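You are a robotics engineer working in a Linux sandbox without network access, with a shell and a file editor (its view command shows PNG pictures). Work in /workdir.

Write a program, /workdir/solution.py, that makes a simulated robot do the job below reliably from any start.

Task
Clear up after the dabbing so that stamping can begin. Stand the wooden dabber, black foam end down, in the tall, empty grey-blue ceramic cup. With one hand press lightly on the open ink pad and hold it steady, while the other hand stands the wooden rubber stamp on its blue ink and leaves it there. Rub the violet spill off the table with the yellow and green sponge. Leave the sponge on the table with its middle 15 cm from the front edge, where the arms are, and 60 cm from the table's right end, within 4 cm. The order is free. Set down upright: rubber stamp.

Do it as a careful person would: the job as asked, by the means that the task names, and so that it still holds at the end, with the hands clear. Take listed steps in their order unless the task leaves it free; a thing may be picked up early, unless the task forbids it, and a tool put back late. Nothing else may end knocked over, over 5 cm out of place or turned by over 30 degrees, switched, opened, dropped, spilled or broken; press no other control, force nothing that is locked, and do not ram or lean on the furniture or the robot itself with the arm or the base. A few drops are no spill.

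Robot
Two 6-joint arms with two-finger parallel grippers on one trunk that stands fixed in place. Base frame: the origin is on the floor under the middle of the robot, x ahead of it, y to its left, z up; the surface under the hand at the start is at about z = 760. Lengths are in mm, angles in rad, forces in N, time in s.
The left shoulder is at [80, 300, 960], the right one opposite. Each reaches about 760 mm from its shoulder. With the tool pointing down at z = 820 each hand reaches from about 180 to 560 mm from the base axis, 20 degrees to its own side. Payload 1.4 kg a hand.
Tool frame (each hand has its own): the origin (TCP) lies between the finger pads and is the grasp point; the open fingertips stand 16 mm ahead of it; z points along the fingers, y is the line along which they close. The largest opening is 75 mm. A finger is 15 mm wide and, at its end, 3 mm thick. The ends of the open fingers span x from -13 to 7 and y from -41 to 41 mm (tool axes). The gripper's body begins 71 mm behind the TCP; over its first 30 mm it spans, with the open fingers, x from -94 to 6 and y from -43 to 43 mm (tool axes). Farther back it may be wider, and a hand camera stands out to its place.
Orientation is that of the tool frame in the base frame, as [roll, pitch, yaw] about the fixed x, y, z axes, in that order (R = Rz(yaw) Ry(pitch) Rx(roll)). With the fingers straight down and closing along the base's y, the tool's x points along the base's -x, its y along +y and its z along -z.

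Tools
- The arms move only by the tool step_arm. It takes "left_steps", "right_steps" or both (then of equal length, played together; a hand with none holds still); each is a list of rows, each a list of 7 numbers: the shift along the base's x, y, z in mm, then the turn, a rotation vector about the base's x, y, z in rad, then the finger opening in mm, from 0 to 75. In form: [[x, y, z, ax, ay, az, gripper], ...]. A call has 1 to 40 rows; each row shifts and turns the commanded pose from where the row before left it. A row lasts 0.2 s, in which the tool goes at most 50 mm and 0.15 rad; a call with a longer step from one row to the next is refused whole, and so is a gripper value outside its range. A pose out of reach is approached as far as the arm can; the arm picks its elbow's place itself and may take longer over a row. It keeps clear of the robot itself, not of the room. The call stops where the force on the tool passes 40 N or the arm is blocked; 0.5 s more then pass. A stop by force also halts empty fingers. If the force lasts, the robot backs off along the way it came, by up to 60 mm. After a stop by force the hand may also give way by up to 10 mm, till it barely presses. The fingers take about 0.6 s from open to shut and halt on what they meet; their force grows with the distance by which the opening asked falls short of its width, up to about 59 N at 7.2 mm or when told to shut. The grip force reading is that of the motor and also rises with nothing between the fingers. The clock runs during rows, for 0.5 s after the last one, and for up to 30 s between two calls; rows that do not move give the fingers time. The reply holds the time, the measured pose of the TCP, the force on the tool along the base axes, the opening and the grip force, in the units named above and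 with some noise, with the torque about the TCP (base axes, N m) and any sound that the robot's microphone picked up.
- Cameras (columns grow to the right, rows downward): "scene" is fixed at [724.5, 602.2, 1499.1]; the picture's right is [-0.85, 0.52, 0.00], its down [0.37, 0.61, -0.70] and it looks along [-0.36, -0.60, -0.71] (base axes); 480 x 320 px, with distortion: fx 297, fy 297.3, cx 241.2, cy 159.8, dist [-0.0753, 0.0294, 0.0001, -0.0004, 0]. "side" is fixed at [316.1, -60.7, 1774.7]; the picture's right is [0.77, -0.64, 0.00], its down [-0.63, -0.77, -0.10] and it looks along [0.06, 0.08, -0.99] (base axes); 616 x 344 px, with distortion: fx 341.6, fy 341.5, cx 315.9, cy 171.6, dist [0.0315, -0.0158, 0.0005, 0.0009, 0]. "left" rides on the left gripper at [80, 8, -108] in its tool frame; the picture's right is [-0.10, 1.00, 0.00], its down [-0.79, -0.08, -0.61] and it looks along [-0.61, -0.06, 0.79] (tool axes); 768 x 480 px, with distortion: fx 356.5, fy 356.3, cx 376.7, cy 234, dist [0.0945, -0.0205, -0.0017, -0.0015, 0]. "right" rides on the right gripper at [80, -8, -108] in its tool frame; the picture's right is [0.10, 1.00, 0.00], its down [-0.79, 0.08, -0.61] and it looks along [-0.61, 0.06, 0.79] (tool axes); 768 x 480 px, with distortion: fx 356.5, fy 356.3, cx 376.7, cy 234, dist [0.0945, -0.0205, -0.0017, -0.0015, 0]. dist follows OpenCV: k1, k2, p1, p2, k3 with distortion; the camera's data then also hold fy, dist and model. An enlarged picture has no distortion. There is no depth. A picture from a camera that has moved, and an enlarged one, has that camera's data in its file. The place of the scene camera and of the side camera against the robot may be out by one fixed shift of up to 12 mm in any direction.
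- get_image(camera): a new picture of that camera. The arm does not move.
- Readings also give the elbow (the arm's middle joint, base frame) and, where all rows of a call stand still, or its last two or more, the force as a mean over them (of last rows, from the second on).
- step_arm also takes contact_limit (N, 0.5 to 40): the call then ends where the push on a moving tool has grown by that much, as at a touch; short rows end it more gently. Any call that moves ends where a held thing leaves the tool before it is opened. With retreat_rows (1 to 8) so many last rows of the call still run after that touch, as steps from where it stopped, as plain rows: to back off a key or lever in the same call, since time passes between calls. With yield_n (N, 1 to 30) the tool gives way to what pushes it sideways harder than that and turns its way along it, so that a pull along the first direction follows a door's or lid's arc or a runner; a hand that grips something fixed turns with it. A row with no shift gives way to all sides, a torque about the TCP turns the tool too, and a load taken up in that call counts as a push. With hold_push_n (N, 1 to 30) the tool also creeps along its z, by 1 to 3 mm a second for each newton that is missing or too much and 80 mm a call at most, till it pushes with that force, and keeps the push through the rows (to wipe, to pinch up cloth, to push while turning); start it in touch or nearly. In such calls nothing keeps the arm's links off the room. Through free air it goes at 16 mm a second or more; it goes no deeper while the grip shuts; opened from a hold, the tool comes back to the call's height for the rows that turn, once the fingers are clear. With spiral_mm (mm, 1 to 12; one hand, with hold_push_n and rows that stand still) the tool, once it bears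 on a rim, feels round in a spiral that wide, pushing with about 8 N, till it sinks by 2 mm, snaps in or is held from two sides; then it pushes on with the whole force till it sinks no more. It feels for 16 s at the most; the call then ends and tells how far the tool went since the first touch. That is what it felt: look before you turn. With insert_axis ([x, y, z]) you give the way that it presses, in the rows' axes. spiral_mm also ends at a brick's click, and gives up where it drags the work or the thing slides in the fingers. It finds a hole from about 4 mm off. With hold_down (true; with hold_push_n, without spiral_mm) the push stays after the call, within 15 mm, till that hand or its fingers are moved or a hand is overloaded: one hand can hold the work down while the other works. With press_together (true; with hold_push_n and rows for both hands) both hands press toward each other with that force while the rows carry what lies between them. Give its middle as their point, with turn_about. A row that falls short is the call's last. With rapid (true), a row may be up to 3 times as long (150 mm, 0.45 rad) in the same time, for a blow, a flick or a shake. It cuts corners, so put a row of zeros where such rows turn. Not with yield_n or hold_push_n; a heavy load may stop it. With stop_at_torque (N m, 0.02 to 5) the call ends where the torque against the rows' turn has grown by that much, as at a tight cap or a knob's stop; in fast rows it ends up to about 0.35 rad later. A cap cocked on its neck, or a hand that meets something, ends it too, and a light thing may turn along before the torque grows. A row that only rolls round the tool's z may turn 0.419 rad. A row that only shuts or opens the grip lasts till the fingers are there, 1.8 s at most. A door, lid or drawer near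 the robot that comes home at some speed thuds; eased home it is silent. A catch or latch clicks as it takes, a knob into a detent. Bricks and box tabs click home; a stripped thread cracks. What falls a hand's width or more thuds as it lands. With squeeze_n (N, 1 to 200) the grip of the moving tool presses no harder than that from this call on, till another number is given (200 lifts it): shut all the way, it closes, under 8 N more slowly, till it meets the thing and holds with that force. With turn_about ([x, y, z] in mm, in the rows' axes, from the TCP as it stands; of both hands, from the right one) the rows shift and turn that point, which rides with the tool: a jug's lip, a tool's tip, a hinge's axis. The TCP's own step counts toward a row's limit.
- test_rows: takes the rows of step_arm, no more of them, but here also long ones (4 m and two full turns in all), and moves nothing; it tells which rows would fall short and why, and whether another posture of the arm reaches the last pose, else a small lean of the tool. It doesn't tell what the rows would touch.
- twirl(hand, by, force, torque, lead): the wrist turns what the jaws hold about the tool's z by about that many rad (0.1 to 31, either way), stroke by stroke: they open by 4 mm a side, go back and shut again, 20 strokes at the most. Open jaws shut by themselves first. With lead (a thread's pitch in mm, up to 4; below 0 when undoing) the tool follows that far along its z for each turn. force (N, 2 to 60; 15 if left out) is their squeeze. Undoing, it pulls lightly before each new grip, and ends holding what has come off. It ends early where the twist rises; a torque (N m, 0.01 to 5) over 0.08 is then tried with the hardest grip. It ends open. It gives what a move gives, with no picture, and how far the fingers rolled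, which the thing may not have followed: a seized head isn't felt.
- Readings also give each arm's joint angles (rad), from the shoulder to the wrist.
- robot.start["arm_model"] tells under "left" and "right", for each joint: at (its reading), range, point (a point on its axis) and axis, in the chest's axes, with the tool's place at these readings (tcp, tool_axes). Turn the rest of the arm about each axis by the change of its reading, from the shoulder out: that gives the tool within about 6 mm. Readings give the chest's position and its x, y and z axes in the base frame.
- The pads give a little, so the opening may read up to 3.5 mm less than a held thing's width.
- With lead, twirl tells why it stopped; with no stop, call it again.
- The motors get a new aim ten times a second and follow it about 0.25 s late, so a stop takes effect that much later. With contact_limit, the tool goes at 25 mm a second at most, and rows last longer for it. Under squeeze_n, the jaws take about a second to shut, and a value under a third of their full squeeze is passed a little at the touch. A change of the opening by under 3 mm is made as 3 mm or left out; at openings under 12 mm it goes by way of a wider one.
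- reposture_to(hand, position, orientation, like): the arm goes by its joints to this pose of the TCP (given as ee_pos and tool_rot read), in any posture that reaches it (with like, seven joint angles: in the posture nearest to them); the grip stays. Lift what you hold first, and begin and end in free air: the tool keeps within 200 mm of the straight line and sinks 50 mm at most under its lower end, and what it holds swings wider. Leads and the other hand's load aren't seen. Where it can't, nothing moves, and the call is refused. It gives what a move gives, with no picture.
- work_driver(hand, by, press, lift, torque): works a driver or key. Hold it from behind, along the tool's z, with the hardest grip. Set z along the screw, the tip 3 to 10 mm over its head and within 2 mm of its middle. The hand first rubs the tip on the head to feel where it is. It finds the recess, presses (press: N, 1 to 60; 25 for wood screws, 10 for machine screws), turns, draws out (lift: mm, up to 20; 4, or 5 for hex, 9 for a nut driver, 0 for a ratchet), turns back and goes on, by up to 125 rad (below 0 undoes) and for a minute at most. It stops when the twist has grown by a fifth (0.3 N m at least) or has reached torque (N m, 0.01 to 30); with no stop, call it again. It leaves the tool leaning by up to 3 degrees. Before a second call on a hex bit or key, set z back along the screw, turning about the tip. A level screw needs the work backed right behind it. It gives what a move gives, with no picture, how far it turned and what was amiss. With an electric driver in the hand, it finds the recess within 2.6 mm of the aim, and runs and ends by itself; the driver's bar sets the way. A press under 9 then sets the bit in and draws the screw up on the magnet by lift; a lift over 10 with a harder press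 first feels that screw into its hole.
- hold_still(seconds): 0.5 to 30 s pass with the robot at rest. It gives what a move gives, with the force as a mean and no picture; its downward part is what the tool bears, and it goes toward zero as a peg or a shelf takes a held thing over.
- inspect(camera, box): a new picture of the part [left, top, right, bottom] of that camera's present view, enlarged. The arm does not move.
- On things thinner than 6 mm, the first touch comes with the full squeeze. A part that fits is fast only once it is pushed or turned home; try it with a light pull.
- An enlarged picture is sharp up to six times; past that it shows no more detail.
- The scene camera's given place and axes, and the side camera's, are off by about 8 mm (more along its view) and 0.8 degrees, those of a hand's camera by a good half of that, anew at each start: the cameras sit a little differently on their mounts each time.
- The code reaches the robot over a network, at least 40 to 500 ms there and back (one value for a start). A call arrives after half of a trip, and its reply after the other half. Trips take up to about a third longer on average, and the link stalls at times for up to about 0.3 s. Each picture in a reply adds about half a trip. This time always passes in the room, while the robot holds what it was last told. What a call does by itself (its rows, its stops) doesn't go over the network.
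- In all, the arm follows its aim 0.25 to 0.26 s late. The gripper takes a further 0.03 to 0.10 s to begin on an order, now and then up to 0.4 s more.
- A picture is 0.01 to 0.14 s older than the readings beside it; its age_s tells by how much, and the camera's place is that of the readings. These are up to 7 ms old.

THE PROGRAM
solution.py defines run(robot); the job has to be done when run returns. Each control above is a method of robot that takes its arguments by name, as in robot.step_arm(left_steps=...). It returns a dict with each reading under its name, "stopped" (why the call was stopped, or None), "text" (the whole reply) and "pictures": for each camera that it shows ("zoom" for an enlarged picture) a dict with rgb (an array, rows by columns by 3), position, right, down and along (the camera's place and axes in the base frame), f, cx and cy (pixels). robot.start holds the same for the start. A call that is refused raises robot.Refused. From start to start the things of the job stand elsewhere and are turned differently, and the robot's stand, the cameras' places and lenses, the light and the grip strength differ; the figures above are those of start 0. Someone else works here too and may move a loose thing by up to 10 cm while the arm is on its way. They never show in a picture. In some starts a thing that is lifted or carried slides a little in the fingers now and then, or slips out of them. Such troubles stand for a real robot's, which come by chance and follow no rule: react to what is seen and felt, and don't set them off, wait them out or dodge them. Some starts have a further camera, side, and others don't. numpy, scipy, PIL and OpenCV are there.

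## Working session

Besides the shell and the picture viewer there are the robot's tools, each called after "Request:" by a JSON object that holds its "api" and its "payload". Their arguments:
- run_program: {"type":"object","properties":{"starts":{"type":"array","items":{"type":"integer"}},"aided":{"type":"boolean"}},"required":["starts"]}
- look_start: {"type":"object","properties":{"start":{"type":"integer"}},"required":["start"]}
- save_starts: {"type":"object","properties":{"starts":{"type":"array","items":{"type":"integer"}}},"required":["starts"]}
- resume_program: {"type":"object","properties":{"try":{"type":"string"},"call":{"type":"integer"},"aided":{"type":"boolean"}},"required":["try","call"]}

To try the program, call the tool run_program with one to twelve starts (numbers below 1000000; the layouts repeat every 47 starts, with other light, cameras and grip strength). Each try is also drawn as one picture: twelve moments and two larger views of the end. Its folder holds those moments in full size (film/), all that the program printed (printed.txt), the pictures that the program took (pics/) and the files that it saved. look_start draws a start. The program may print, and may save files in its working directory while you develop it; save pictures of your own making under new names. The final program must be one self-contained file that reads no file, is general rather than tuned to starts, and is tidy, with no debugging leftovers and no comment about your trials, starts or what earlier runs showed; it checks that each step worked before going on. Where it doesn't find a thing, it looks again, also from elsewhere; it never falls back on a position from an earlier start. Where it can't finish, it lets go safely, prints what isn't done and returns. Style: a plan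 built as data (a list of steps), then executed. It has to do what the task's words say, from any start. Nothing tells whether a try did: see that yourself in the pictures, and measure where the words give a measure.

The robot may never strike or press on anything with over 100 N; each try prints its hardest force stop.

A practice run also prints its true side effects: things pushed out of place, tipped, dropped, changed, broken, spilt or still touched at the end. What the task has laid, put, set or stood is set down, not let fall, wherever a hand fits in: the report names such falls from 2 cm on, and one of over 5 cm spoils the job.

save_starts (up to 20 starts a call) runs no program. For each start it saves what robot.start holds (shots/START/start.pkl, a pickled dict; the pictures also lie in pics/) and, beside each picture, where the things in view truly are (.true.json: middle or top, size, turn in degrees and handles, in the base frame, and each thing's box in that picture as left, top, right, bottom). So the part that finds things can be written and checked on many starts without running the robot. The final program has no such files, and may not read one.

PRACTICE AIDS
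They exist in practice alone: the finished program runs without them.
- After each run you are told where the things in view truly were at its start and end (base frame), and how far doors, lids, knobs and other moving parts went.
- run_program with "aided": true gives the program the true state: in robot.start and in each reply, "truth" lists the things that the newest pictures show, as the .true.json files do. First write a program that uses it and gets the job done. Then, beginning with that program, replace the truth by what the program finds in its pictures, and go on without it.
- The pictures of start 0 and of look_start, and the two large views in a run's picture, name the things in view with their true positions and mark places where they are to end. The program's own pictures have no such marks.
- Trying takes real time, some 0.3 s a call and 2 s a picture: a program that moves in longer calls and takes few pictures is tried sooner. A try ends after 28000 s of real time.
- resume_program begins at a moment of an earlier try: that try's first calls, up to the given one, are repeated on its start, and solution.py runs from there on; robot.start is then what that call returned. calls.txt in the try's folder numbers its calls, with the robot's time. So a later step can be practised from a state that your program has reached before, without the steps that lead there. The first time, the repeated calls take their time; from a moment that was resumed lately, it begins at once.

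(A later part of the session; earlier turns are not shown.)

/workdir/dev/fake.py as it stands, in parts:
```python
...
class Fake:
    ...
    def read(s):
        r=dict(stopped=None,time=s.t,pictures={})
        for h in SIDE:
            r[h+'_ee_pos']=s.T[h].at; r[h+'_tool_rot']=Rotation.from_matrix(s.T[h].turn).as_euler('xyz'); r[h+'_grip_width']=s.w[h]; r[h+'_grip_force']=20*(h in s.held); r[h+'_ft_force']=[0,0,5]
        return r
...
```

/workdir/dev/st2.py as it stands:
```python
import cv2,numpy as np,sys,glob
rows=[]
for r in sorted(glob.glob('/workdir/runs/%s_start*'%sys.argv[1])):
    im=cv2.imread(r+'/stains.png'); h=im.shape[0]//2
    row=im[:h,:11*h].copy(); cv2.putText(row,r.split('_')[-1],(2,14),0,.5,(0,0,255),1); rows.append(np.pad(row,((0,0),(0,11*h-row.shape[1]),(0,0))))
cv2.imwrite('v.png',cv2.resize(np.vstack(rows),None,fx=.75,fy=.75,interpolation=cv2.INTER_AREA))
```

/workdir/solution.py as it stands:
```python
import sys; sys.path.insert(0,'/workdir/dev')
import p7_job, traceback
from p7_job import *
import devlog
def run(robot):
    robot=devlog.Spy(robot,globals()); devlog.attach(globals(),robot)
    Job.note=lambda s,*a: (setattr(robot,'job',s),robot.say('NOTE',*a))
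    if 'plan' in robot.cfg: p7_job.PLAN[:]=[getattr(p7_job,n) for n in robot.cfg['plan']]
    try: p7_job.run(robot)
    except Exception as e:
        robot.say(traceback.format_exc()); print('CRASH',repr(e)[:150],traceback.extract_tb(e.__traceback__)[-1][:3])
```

Request:
{"api": "run_program", "payload": {"starts": [705021,705342,705695,705997,706323,706672,707014,707326,707640,707978,708330,708636], "aided": true}}

```text
start 705021: the program ran to its end; ended at 272 s after 193 calls; force stops 0; side effects: none; picture: runs/057_start705021/film.png
truly, at the start (base frame, mm): varnish dabber middle [529.0, 24.0, 810.0], turned -106.0 degrees; brush pot middle [585.0, -103.0, 807.0], turned 83.0 degrees; rubber stamp middle [584.0, 277.0, 799.0], turned 87.0 degrees; ink pad middle [675.0, 119.0, 768.0], turned 95.0 degrees; ink pad top [711.0, 122.0, 774.0], turned 95.0 degrees; sponge middle [511.0, -234.0, 776.0]; craft table top [738.0, -50.0, 760.0], turned -90.0 degrees; paint rag middle [687.0, -466.0, 761.0], its own corners [[606.0, -399.0, 761.0], [625.0, -546.0, 763.0], [767.0, -531.0, 767.0], [754.0, -386.0, 762.0]], 100% lying open; yellow wide brush middle [710.0, 409.0, 765.0], turned 3.0 degrees; turntable plate middle [750.0, 280.0, 801.0], turned to -0.0 degrees (shut 0.0, open 360.0); paint palette middle [744.0, -247.0, 765.0], turned -89.0 degrees; painting turntable middle [750.0, 280.0, 776.0], turned -90.0 degrees; old silver disc middle [690.0, 530.0, 761.0], turned -78.0 degrees; yellow wide brush bristles middle [803.0, 414.0, 766.0], turned to 0.3 degrees (shut 0.0, open 65.0); rinse jar middle [820.0, -415.0, 805.0], turned -90.0 degrees
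truly, at the end (base frame, mm): varnish dabber middle [586.0, -99.0, 816.0], turned -107.0 degrees; brush pot middle [584.0, -102.0, 807.0], turned 81.0 degrees; rubber stamp middle [712.0, 125.0, 813.0], turned 96.0 degrees; ink pad middle [675.0, 119.0, 768.0], turned 96.0 degrees; ink pad top [711.0, 123.0, 774.0], turned 96.0 degrees; sponge middle [497.0, -261.0, 776.0]; craft table top [738.0, -50.0, 760.0], turned -90.0 degrees
truly, parts that move: turntable plate turns from 0 (shut) to 360 (open) degrees: -0 at the start, -0 to -0 on the way, -0 at the end; yellow wide brush bristles turns from 0 (shut) to 65 (open) degrees: 0.3 at the start, 0.3 to 0.3 on the way, 0.3 at the end; brown flat brush bristles turns from 0 (shut) to 65 (open) degrees: 0.2 at the start, 0.2 to 0.2 on the way, 0.2 at the end; blue round brush bristles turns from 0 (shut) to 65 (open) degrees: 0.3 at the start, 0.3 to 0.3 on the way, 0.3 at the end; red liner brush bristles turns from 0 (shut) to 65 (open) degrees: 0.8 at the start, 0.8 to 0.8 on the way, 0.8 at the end

start 705342: the program ran to its end; ended at 317 s after 190 calls; force stops 0; side effects: none; picture: runs/057_start705342/film.png
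truly, at the start (base frame, mm): varnish dabber middle [378.0, 102.0, 810.0], turned 57.0 degrees; brush pot middle [641.0, -17.0, 807.0], turned -136.0 degrees; rubber stamp middle [624.0, 291.0, 799.0], turned 84.0 degrees; ink pad middle [594.0, 148.0, 768.0], turned -4.0 degrees; ink pad top [591.0, 112.0, 774.0], turned -4.0 degrees; sponge middle [397.0, -197.0, 776.0]; craft table top [738.0, -50.0, 760.0], turned -90.0 degrees; yellow wide brush middle [710.0, 409.0, 765.0], turned 3.0 degrees; paint rag middle [687.0, -466.0, 761.0], its own corners [[606.0, -399.0, 761.0], [625.0, -546.0, 763.0], [767.0, -531.0, 767.0], [754.0, -386.0, 762.0]], 100% lying open; turntable plate middle [750.0, 280.0, 801.0], turned to -0.0 degrees (shut 0.0, open 360.0); paint palette middle [744.0, -247.0, 765.0], turned -89.0 degrees; painting turntable middle [750.0, 280.0, 776.0], turned -90.0 degrees; old silver disc middle [690.0, 530.0, 761.0], turned -78.0 degrees; yellow wide brush bristles middle [803.0, 414.0, 766.0], turned to 0.3 degrees (shut 0.0, open 65.0); rinse jar middle [820.0, -415.0, 805.0], turned -90.0 degrees
truly, at the end (base frame, mm): varnish dabber middle [645.0, -9.0, 816.0], turned 46.0 degrees; brush pot middle [638.0, -17.0, 807.0], turned -133.0 degrees; rubber stamp middle [594.0, 108.0, 813.0], turned -2.0 degrees; ink pad middle [593.0, 148.0, 768.0], turned -4.0 degrees; ink pad top [591.0, 112.0, 774.0], turned -4.0 degrees; sponge middle [491.0, -253.0, 776.0]; craft table top [738.0, -50.0, 760.0], turned -90.0 degrees
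truly, parts that move: turntable plate turns from 0 (shut) to 360 (open) degrees: -0 at the start, -0 to -0 on the way, -0 at the end; yellow wide brush bristles turns from 0 (shut) to 65 (open) degrees: 0.3 at the start, 0.3 to 0.3 on the way, 0.3 at the end; brown flat brush bristles turns from 0 (shut) to 65 (open) degrees: 0.2 at the start, 0.2 to 0.2 on the way, 0.2 at the end; red liner brush bristles turns from 0 (shut) to 65 (open) degrees: 0.8 at the start, 0.8 to 0.8 on the way, 0.8 at the end

start 705695: the program ran to its end; ended at 320 s after 185 calls; force stops 0; side effects: none; picture: runs/057_start705695/film.png
truly, at the start (base frame, mm): varnish dabber middle [353.0, 29.0, 810.0], turned -133.0 degrees; brush pot middle [651.0, -46.0, 807.0], turned -47.0 degrees; rubber stamp middle [613.0, 247.0, 799.0], turned 21.0 degrees; ink pad middle [483.0, 116.0, 768.0], turned -117.0 degrees; ink pad top [451.0, 133.0, 774.0], turned -117.0 degrees; sponge middle [422.0, -188.0, 776.0]; craft table top [738.0, -50.0, 760.0], turned -90.0 degrees; yellow wide brush middle [710.0, 409.0, 765.0], turned 3.0 degrees; paint rag middle [687.0, -466.0, 761.0], its own corners [[606.0, -399.0, 761.0], [625.0, -546.0, 763.0], [767.0, -531.0, 767.0], [754.0, -386.0, 762.0]], 100% lying open; turntable plate middle [750.0, 280.0, 801.0], turned to -0.0 degrees (shut 0.0, open 360.0); paint palette middle [744.0, -247.0, 765.0], turned -89.0 degrees; painting turntable middle [750.0, 280.0, 776.0], turned -90.0 degrees; old silver disc middle [690.0, 530.0, 761.0], turned -78.0 degrees; yellow wide brush bristles middle [803.0, 414.0, 766.0], turned to 0.3 degrees (shut 0.0, open 65.0); rinse jar middle [820.0, -415.0, 805.0], turned -90.0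 degrees
truly, at the end (base frame, mm): varnish dabber middle [660.0, -43.0, 816.0], turned -165.0 degrees; brush pot middle [651.0, -47.0, 807.0], turned -46.0 degrees; rubber stamp middle [454.0, 133.0, 813.0], turned 64.0 degrees; ink pad middle [484.0, 117.0, 768.0], turned -117.0 degrees; ink pad top [452.0, 133.0, 774.0], turned -117.0 degrees; sponge middle [497.0, -253.0, 776.0]; craft table top [738.0, -50.0, 760.0], turned -90.0 degrees
truly, parts that move: turntable plate turns from 0 (shut) to 360 (open) degrees: -0 at the start, -0 to -0 on the way, -0 at the end; yellow wide brush bristles turns from 0 (shut) to 65 (open) degrees: 0.3 at the start, 0.3 to 0.3 on the way, 0.3 at the end; brown flat brush bristles turns from 0 (shut) to 65 (open) degrees: 0.2 at the start, 0.2 to 0.2 on the way, 0.2 at the end; blue round brush bristles turns from 0 (shut) to 65 (open) degrees: 0.3 at the start, 0.3 to 0.3 on the way, 0.3 at the end

start 705997: the program ran to its end; ended at 297 s after 195 calls; force stops 0; side effects: none; picture: runs/057_start705997/film.png
truly, at the start (base frame, mm): varnish dabber middle [513.0, 181.0, 810.0], turned -11.0 degrees; brush pot middle [718.0, -80.0, 807.0], turned -132.0 degrees; rubber stamp middle [674.0, 262.0, 799.0], turned -14.0 degrees; ink pad middle [686.0, 74.0, 768.0], turned 148.0 degrees; ink pad top [705.0, 105.0, 774.0], turned 148.0 degrees; sponge middle [474.0, -241.0, 776.0]; craft table top [788.0, -50.0, 760.0], turned -90.0 degrees; paint rag middle [737.0, -466.0, 761.0], its own corners [[656.0, -399.0, 761.0], [675.0, -546.0, 763.0], [817.0, -531.0, 767.0], [804.0, -386.0, 762.0]], 100% lying open; yellow wide brush middle [760.0, 409.0, 765.0], turned 3.0 degrees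; turntable plate middle [800.0, 280.0, 801.0], turned to -0.0 degrees (shut 0.0, open 360.0); painting turntable middle [800.0, 280.0, 776.0], turned -90.0 degrees; paint palette middle [794.0, -247.0, 765.0], turned -89.0 degrees; old silver disc middle [740.0, 530.0, 761.0], turned -78.0 degrees
truly, at the end (base frame, mm): varnish dabber middle [719.0, -84.0, 816.0], turned -21.0 degrees; brush pot middle [717.0, -82.0, 807.0], turned -129.0 degrees; rubber stamp middle [711.0, 106.0, 813.0], turned -31.0 degrees; ink pad middle [689.0, 75.0, 768.0], turned 149.0 degrees; ink pad top [707.0, 106.0, 774.0], turned 149.0 degrees; sponge middle [546.0, -255.0, 776.0]; craft table top [788.0, -50.0, 760.0], turned -90.0 degrees
truly, parts that move: turntable plate turns from 0 (shut) to 360 (open) degrees: -0 at the start, -0 to -0 on the way, -0 at the end; brown flat brush bristles turns from 0 (shut) to 65 (open) degrees: 0.2 at the start, 0.2 to 0.2 on the way, 0.2 at the end; yellow wide brush bristles turns from 0 (shut) to 65 (open) degrees: 0.3 at the start, 0.3 to 0.3 on the way, 0.3 at the end; blue round brush bristles turns from 0 (shut) to 65 (open) degrees: 0.3 at the start, 0.3 to 0.3 on the way, 0.3 at the end; red liner brush bristles turns from 0 (shut) to 65 (open) degrees: 0.8 at the start, 0.8 to 0.8 on the way, 0.8 at the end

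start 706323: the program ran to its end; ended at 359 s after 191 calls; force stops 0; side effects: none; picture: runs/057_start706323/film.png
truly, at the start (base frame, mm): varnish dabber middle [431.0, 207.0, 810.0], turned 42.0 degrees; brush pot middle [606.0, -90.0, 807.0], turned -69.0 degrees; rubber stamp middle [695.0, 203.0, 799.0], turned -121.0 degrees; ink pad middle [652.0, 41.0, 768.0], turned 87.0 degrees; ink pad top [688.0, 39.0, 774.0], turned 87.0 degrees; sponge middle [502.0, -310.0, 776.0]; craft table top [788.0, -50.0, 760.0], turned -90.0 degrees; paint rag middle [737.0, -466.0, 761.0], its own corners [[656.0, -399.0, 761.0], [675.0, -546.0, 763.0], [817.0, -531.0, 767.0], [804.0, -386.0, 762.0]], 100% lying open; yellow wide brush middle [760.0, 409.0, 765.0], turned 3.0 degrees; turntable plate middle [800.0, 280.0, 801.0], turned to -0.0 degrees (shut 0.0, open 360.0); paint palette middle [794.0, -247.0, 765.0], turned -89.0 degrees; painting turntable middle [800.0, 280.0, 776.0], turned -90.0 degrees; old silver disc middle [740.0, 530.0, 761.0], turned -78.0 degrees
truly, at the end (base frame, mm): varnish dabber middle [616.0, -87.0, 816.0], turned 43.0 degrees; brush pot middle [610.0, -88.0, 807.0], turned -73.0 degrees; rubber stamp middle [695.0, 38.0, 813.0], turned -94.0 degrees; ink pad middle [656.0, 39.0, 768.0], turned 86.0 degrees; ink pad top [692.0, 37.0, 774.0], turned 86.0 degrees; sponge middle [541.0, -258.0, 776.0]; craft table top [788.0, -50.0, 760.0], turned -90.0 degrees
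truly, parts that move: turntable plate turns from 0 (shut) to 360 (open) degrees: -0 at the start, -0 to -0 on the way, -0 at the end; brown flat brush bristles turns from 0 (shut) to 65 (open) degrees: 0.2 at the start, 0.2 to 0.2 on the way, 0.2 at the end; yellow wide brush bristles turns from 0 (shut) to 65 (open) degrees: 0.3 at the start, 0.3 to 0.3 on the way, 0.3 at the end; red liner brush bristles turns from 0 (shut) to 65 (open) degrees: 0.8 at the start, 0.8 to 0.8 on the way, 0.8 at the end

start 706672: the program ran to its end; ended at 355 s after 182 calls; force stops 0; side effects: none; picture: runs/057_start706672/film.png
truly, at the start (base frame, mm): varnish dabber middle [422.0, 251.0, 810.0], turned -128.0 degrees; brush pot middle [626.0, -92.0, 807.0], turned -6.0 degrees; rubber stamp middle [579.0, 226.0, 799.0], turned -101.0 degrees; ink pad middle [498.0, 101.0, 768.0], turned 72.0 degrees; ink pad top [533.0, 90.0, 774.0], turned 72.0 degrees; sponge middle [440.0, -193.0, 776.0]; craft table top [688.0, -50.0, 760.0], turned -90.0 degrees; yellow wide brush middle [660.0, 409.0, 765.0], turned 3.0 degrees; turntable plate middle [700.0, 280.0, 801.0], turned to -0.0 degrees (shut 0.0, open 360.0); paint rag middle [637.0, -466.0, 761.0], its own corners [[556.0, -399.0, 761.0], [575.0, -546.0, 763.0], [717.0, -531.0, 767.0], [704.0, -386.0, 762.0]], 100% lying open; paint palette middle [694.0, -247.0, 765.0], turned -89.0 degrees; painting turntable middle [700.0, 280.0, 776.0], turned -90.0 degrees; old silver disc middle [640.0, 530.0, 761.0], turned -78.0 degrees; yellow wide brush bristles middle [753.0, 414.0, 766.0], turned to 0.3 degrees (shut 0.0, open 65.0); rinse jar middle [770.0, -415.0, 805.0], turned -90.0 degrees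; half-painted disc middle [746.0, -69.0, 761.0], turned 12.0 degrees
truly, at the end (base frame, mm): varnish dabber middle [634.0, -85.0, 816.0], turned -158.0 degrees; brush pot middle [626.0, -92.0, 807.0], turned -6.0 degrees; rubber stamp middle [533.0, 92.0, 813.0], turned -107.0 degrees; ink pad middle [496.0, 101.0, 768.0], turned 74.0 degrees; ink pad top [531.0, 91.0, 774.0], turned 74.0 degrees; sponge middle [443.0, -259.0, 776.0]; craft table top [688.0, -50.0, 760.0], turned -90.0 degrees; paint rag middle [637.0, -466.0, 761.0], its own corners [[556.0, -399.0, 761.0], [575.0, -546.0, 763.0], [717.0, -531.0, 767.0], [704.0, -386.0, 762.0]], 100% lying open
truly, parts that move: turntable plate turns from 0 (shut) to 360 (open) degrees: -0 at the start, -0 to -0 on the way, -0 at the end; yellow wide brush bristles turns from 0 (shut) to 65 (open) degrees: 0.3 at the start, 0.3 to 0.3 on the way, 0.3 at the end; brown flat brush bristles turns from 0 (shut) to 65 (open) degrees: 0.2 at the start, 0.2 to 0.2 on the way, 0.2 at the end; red liner brush bristles turns from 0 (shut) to 65 (open) degrees: 0.8 at the start, 0.8 to 0.8 on the way, 0.8 at the end; blue round brush bristles turns from 0 (shut) to 65 (open) degrees: 0.3 at the start, 0.3 to 0.3 on the way, 0.3 at the end

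start 707014: the program ran to its end; ended at 308 s after 188 calls; force stops 0; side effects: none; picture: runs/057_start707014/film.png
truly, at the start (base frame, mm): varnish dabber middle [463.0, 189.0, 810.0], turned -66.0 degrees; brush pot middle [591.0, -82.0, 807.0], turned -40.0 degrees; rubber stamp middle [490.0, 360.0, 799.0], turned 72.0 degrees; ink pad middle [629.0, 84.0, 768.0], turned 0.0 degrees; ink pad top [629.0, 48.0, 774.0], turned 0.0 degrees; sponge middle [390.0, -275.0, 776.0]; craft table top [688.0, -50.0, 760.0], turned -90.0 degrees; yellow wide brush middle [660.0, 409.0, 765.0], turned 3.0 degrees; turntable plate middle [700.0, 280.0, 801.0], turned to -0.0 degrees (shut 0.0, open 360.0); paint rag middle [637.0, -466.0, 761.0], its own corners [[556.0, -399.0, 761.0], [575.0, -546.0, 763.0], [717.0, -531.0, 767.0], [704.0, -386.0, 762.0]], 100% lying open; paint palette middle [694.0, -247.0, 765.0], turned -89.0 degrees; painting turntable middle [700.0, 280.0, 776.0], turned -90.0 degrees; old silver disc middle [640.0, 530.0, 761.0], turned -78.0 degrees; yellow wide brush bristles middle [753.0, 414.0, 766.0], turned to 0.3 degrees (shut 0.0, open 65.0); rinse jar middle [770.0, -415.0, 805.0], turned -90.0 degrees; half-painted disc middle [746.0, -69.0, 761.0], turned 12.0 degrees
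truly, at the end (base frame, mm): varnish dabber middle [593.0, -76.0, 816.0], turned -62.0 degrees; brush pot middle [591.0, -82.0, 807.0], turned -40.0 degrees; rubber stamp middle [628.0, 47.0, 813.0], turned -1.0 degrees; ink pad middle [629.0, 82.0, 768.0], turned -1.0 degrees; ink pad top [629.0, 46.0, 774.0], turned -1.0 degrees; sponge middle [440.0, -257.0, 776.0]; craft table top [688.0, -50.0, 760.0], turned -90.0 degrees
truly, parts that move: turntable plate turns from 0 (shut) to 360 (open) degrees: -0 at the start, -0 to -0 on the way, -0 at the end; yellow wide brush bristles turns from 0 (shut) to 65 (open) degrees: 0.3 at the start, 0.3 to 0.3 on the way, 0.3 at the end; brown flat brush bristles turns from 0 (shut) to 65 (open) degrees: 0.2 at the start, 0.2 to 0.2 on the way, 0.2 at the end; red liner brush bristles turns from 0 (shut) to 65 (open) degrees: 0.8 at the start, 0.8 to 0.8 on the way, 0.8 at the end; blue round brush bristles turns from 0 (shut) to 65 (open) degrees: 0.3 at the start, 0.3 to 0.3 on the way, 0.3 at the end

start 707326: the program ran to its end; ended at 290 s after 192 calls; force stops 0; side effects: none; picture: runs/057_start707326/film.png
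truly, at the start (base frame, mm): varnish dabber middle [443.0, 26.0, 810.0], turned 26.0 degrees; brush pot middle [507.0, -84.0, 807.0], turned 160.0 degrees; rubber stamp middle [418.0, 167.0, 799.0], turned -119.0 degrees; ink pad middle [634.0, 105.0, 768.0], turned 32.0 degrees; ink pad top [653.0, 74.0, 774.0], turned 32.0 degrees; sponge middle [488.0, -270.0, 776.0]; craft table top [688.0, -50.0, 760.0], turned -90.0 degrees; yellow wide brush middle [660.0, 409.0, 765.0], turned 3.0 degrees; turntable plate middle [700.0, 280.0, 801.0], turned to -0.0 degrees (shut 0.0, open 360.0); paint rag middle [637.0, -466.0, 761.0], its own corners [[556.0, -399.0, 761.0], [575.0, -546.0, 763.0], [717.0, -531.0, 767.0], [704.0, -386.0, 762.0]], 100% lying open; painting turntable middle [700.0, 280.0, 776.0], turned -90.0 degrees; paint palette middle [694.0, -247.0, 765.0], turned -89.0 degrees; old silver disc middle [640.0, 530.0, 761.0], turned -78.0 degrees; yellow wide brush bristles middle [753.0, 414.0, 766.0], turned to 0.3 degrees (shut 0.0, open 65.0); rinse jar middle [770.0, -415.0, 805.0], turned -90.0 degrees; half-painted disc middle [746.0, -69.0, 761.0], turned 12.0 degrees
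truly, at the end (base frame, mm): varnish dabber middle [509.0, -80.0, 816.0], turned 24.0 degrees; brush pot middle [507.0, -84.0, 807.0], turned 160.0 degrees; rubber stamp middle [656.0, 78.0, 813.0], turned -147.0 degrees; ink pad middle [634.0, 104.0, 768.0], turned 32.0 degrees; ink pad top [654.0, 73.0, 774.0], turned 32.0 degrees; sponge middle [436.0, -260.0, 776.0]; craft table top [688.0, -50.0, 760.0], turned -90.0 degrees
truly, parts that move: turntable plate turns from 0 (shut) to 360 (open) degrees: -0 at the start, -0 to -0 on the way, -0 at the end; yellow wide brush bristles turns from 0 (shut) to 65 (open) degrees: 0.3 at the start, 0.3 to 0.3 on the way, 0.3 at the end; brown flat brush bristles turns from 0 (shut) to 65 (open) degrees: 0.2 at the start, 0.2 to 0.2 on the way, 0.2 at the end; red liner brush bristles turns from 0 (shut) to 65 (open) degrees: 0.8 at the start, 0.8 to 0.8 on the way, 0.8 at the end; blue round brush bristles turns from 0 (shut) to 65 (open) degrees: 0.3 at the start, 0.3 to 0.3 on the way, 0.3 at the end

start 707640: the program ran to its end; ended at 279 s after 187 calls; force stops 0; side effects: none; picture: runs/057_start707640/film.png
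truly, at the start (base frame, mm): varnish dabber middle [464.0, 39.0, 810.0], turned -24.0 degrees; brush pot middle [549.0, -148.0, 807.0], turned -171.0 degrees; rubber stamp middle [617.0, 253.0, 799.0], turned 6.0 degrees; ink pad middle [631.0, 30.0, 768.0], turned 86.0 degrees; ink pad top [667.0, 28.0, 774.0], turned 86.0 degrees; sponge middle [518.0, -324.0, 776.0]; craft table top [738.0, -100.0, 760.0], turned -90.0 degrees; yellow wide brush middle [710.0, 359.0, 765.0], turned 3.0 degrees; paint palette middle [744.0, -297.0, 765.0], turned -89.0 degrees; turntable plate middle [750.0, 230.0, 801.0], turned to -0.0 degrees (shut 0.0, open 360.0); paint rag middle [687.0, -516.0, 761.0], its own corners [[606.0, -449.0, 761.0], [625.0, -596.0, 763.0], [767.0, -581.0, 767.0], [754.0, -436.0, 762.0]], 100% lying open; painting turntable middle [750.0, 230.0, 776.0], turned -90.0 degrees; sanding block middle [700.0, 610.0, 775.0], turned -5.0 degrees
truly, at the end (base frame, mm): varnish dabber middle [556.0, -141.0, 816.0], turned -18.0 degrees; brush pot middle [555.0, -144.0, 807.0], turned -178.0 degrees; rubber stamp middle [671.0, 28.0, 813.0], turned -95.0 degrees; ink pad middle [632.0, 30.0, 768.0], turned 86.0 degrees; ink pad top [668.0, 28.0, 774.0], turned 86.0 degrees; sponge middle [502.0, -306.0, 776.0]; craft table top [738.0, -100.0, 760.0], turned -90.0 degrees
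truly, parts that move: turntable plate turns from 0 (shut) to 360 (open) degrees: -0 at the start, -0 to -0 on the way, -0 at the end; brown flat brush bristles turns from 0 (shut) to 65 (open) degrees: 0.2 at the start, 0.2 to 0.2 on the way, 0.2 at the end; blue round brush bristles turns from 0 (shut) to 65 (open) degrees: 0.3 at the start, 0.3 to 0.3 on the way, 0.3 at the end; yellow wide brush bristles turns from 0 (shut) to 65 (open) degrees: 0.3 at the start, 0.3 to 0.3 on the way, 0.3 at the end; red liner brush bristles turns from 0 (shut) to 65 (open) degrees: 0.8 at the start, 0.8 to 0.8 on the way, 0.8 at the end

start 707978: the program ran to its end; ended at 283 s after 180 calls; force stops 0; side effects: none; picture: runs/057_start707978/film.png
truly, at the start (base frame, mm): varnish dabber middle [451.0, 175.0, 810.0], turned -103.0 degrees; brush pot middle [581.0, -140.0, 807.0], turned 14.0 degrees; rubber stamp middle [431.0, 89.0, 799.0], turned 54.0 degrees; ink pad middle [689.0, 37.0, 768.0], turned -61.0 degrees; ink pad top [657.0, 20.0, 774.0], turned -61.0 degrees; sponge middle [394.0, -267.0, 776.0]; craft table top [738.0, -100.0, 760.0], turned -90.0 degrees; yellow wide brush middle [710.0, 359.0, 765.0], turned 3.0 degrees; paint palette middle [744.0, -297.0, 765.0], turned -89.0 degrees; turntable plate middle [750.0, 230.0, 801.0], turned to -0.0 degrees (shut 0.0, open 360.0); painting turntable middle [750.0, 230.0, 776.0], turned -90.0 degrees; paint rag middle [687.0, -516.0, 761.0], its own corners [[606.0, -449.0, 761.0], [625.0, -596.0, 763.0], [767.0, -581.0, 767.0], [754.0, -436.0, 762.0]], 100% lying open; yellow wide brush bristles middle [803.0, 364.0, 766.0], turned to 0.3 degrees (shut 0.0, open 65.0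); sanding block middle [700.0, 610.0, 775.0], turned -5.0 degrees
truly, at the end (base frame, mm): varnish dabber middle [588.0, -139.0, 816.0], turned -105.0 degrees; brush pot middle [581.0, -140.0, 807.0], turned 14.0 degrees; rubber stamp middle [655.0, 21.0, 813.0], turned 121.0 degrees; ink pad middle [692.0, 35.0, 768.0], turned -59.0 degrees; ink pad top [661.0, 17.0, 774.0], turned -59.0 degrees; sponge middle [491.0, -305.0, 776.0]; craft table top [738.0, -100.0, 760.0], turned -90.0 degrees
truly, parts that move: turntable plate turns from 0 (shut) to 360 (open) degrees: -0 at the start, -0 to -0 on the way, -0 at the end; yellow wide brush bristles turns from 0 (shut) to 65 (open) degrees: 0.3 at the start, 0.3 to 0.3 on the way, 0.3 at the end; brown flat brush bristles turns from 0 (shut) to 65 (open) degrees: 0.2 at the start, 0.2 to 0.2 on the way, 0.2 at the end; red liner brush bristles turns from 0 (shut) to 65 (open) degrees: 0.8 at the start, 0.8 to 0.8 on the way, 0.8 at the end

start 708330: the program ran to its end; ended at 255 s after 180 calls; force stops 0; side effects: none; picture: runs/057_start708330/film.png
truly, at the start (base frame, mm): varnish dabber middle [463.0, 189.0, 810.0], turned -66.0 degrees; brush pot middle [591.0, -82.0, 807.0], turned -40.0 degrees; rubber stamp middle [490.0, 360.0, 799.0], turned 72.0 degrees; ink pad middle [629.0, 84.0, 768.0], turned 0.0 degrees; ink pad top [629.0, 48.0, 774.0], turned 0.0 degrees; sponge middle [390.0, -275.0, 776.0]; craft table top [688.0, -50.0, 760.0], turned -90.0 degrees; yellow wide brush middle [660.0, 409.0, 765.0], turned 3.0 degrees; turntable plate middle [700.0, 280.0, 801.0], turned to -0.0 degrees (shut 0.0, open 360.0); paint rag middle [637.0, -466.0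, 761.0], its own corners [[556.0, -399.0, 761.0], [575.0, -546.0, 763.0], [717.0, -531.0, 767.0], [704.0, -386.0, 762.0]], 100% lying open; painting turntable middle [700.0, 280.0, 776.0], turned -90.0 degrees; paint palette middle [694.0, -247.0, 765.0], turned -89.0 degrees; old silver disc middle [640.0, 530.0, 761.0], turned -78.0 degrees; yellow wide brush bristles middle [753.0, 414.0, 766.0], turned to 0.3 degrees (shut 0.0, open 65.0); rinse jar middle [770.0, -415.0, 805.0], turned -90.0 degrees; half-painted disc middle [746.0, -69.0, 761.0], turned 12.0 degrees
truly, at the end (base frame, mm): varnish dabber middle [597.0, -79.0, 816.0], turned -73.0 degrees; brush pot middle [591.0, -83.0, 807.0], turned -39.0 degrees; rubber stamp middle [629.0, 48.0, 813.0], turned 1.0 degrees; ink pad middle [628.0, 83.0, 768.0], turned 0.0 degrees; ink pad top [628.0, 47.0, 774.0], turned 0.0 degrees; sponge middle [437.0, -253.0, 776.0]; craft table top [688.0, -50.0, 760.0], turned -90.0 degrees; paint rag middle [637.0, -466.0, 761.0], its own corners [[556.0, -399.0, 761.0], [575.0, -546.0, 763.0], [717.0, -531.0, 767.0], [704.0, -386.0, 762.0]], 100% lying open
truly, parts that move: turntable plate turns from 0 (shut) to 360 (open) degrees: -0 at the start, -0 to -0 on the way, -0 at the end; yellow wide brush bristles turns from 0 (shut) to 65 (open) degrees: 0.3 at the start, 0.3 to 0.3 on the way, 0.3 at the end; brown flat brush bristles turns from 0 (shut) to 65 (open) degrees: 0.2 at the start, 0.2 to 0.2 on the way, 0.2 at the end; red liner brush bristles turns from 0 (shut) to 65 (open) degrees: 0.8 at the start, 0.8 to 0.8 on the way, 0.8 at the end; blue round brush bristles turns from 0 (shut) to 65 (open) degrees: 0.3 at the start, 0.3 to 0.3 on the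 way, 0.3 at the end

start 708636: the program ran to its end; ended at 321 s after 189 calls; force stops 0; side effects: none; picture: runs/057_start708636/film.png
truly, at the start (base frame, mm): varnish dabber middle [451.0, 175.0, 810.0], turned -103.0 degrees; brush pot middle [581.0, -140.0, 807.0], turned 14.0 degrees; rubber stamp middle [431.0, 89.0, 799.0], turned 54.0 degrees; ink pad middle [689.0, 37.0, 768.0], turned -61.0 degrees; ink pad top [657.0, 20.0, 774.0], turned -61.0 degrees; sponge middle [394.0, -267.0, 776.0]; craft table top [738.0, -100.0, 760.0], turned -90.0 degrees; yellow wide brush middle [710.0, 359.0, 765.0], turned 3.0 degrees; old silver disc middle [690.0, 480.0, 761.0], turned -78.0 degrees; paint palette middle [744.0, -297.0, 765.0], turned -89.0 degrees; turntable plate middle [750.0, 230.0, 801.0], turned to -0.0 degrees (shut 0.0, open 360.0); painting turntable middle [750.0, 230.0, 776.0], turned -90.0 degrees; paint rag middle [687.0, -516.0, 761.0], its own corners [[606.0, -449.0, 761.0], [625.0, -596.0, 763.0], [767.0, -581.0, 767.0], [754.0, -436.0, 762.0]], 100% lying open; sanding block middle [700.0, 610.0, 775.0], turned -5.0 degrees
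truly, at the end (base frame, mm): varnish dabber middle [585.0, -137.0, 816.0], turned -98.0 degrees; brush pot middle [581.0, -140.0, 807.0], turned 14.0 degrees; rubber stamp middle [658.0, 22.0, 813.0], turned 118.0 degrees; ink pad middle [693.0, 35.0, 768.0], turned -60.0 degrees; ink pad top [662.0, 17.0, 774.0], turned -60.0 degrees; sponge middle [492.0, -308.0, 776.0]; craft table top [738.0, -100.0, 760.0], turned -90.0 degrees
truly, parts that move: turntable plate turns from 0 (shut) to 360 (open) degrees: -0 at the start, -0 to -0 on the way, -0 at the end; yellow wide brush bristles turns from 0 (shut) to 65 (open) degrees: 0.3 at the start, 0.3 to 0.3 on the way, 0.3 at the end; brown flat brush bristles turns from 0 (shut) to 65 (open) degrees: 0.2 at the start, 0.2 to 0.2 on the way, 0.2 at the end; red liner brush bristles turns from 0 (shut) to 65 (open) degrees: 0.8 at the start, 0.8 to 0.8 on the way, 0.8 at the end
```

```bash
cd /workdir/dev; echo "dict()" > cfg.txt; python3 build.py; cp ../solution.py bak/sol_058.py; mkdir -p bak/b30; cp p[1-7]*.py bak/b30/; grep -n "open(\|pickle\|truth\|note(\|imwrite\|sys\.\|os\." ../solution.py; grep -n "print(" ../solution.py; python3 -c "import ast;ast.parse(open('/workdir/solution.py').read())"; python3 st2.py 057
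```

```text
2106 lines; longer than 120: []
2081:        print(f"{title}: {trouble}")
2105:            print("not done:", title)
```

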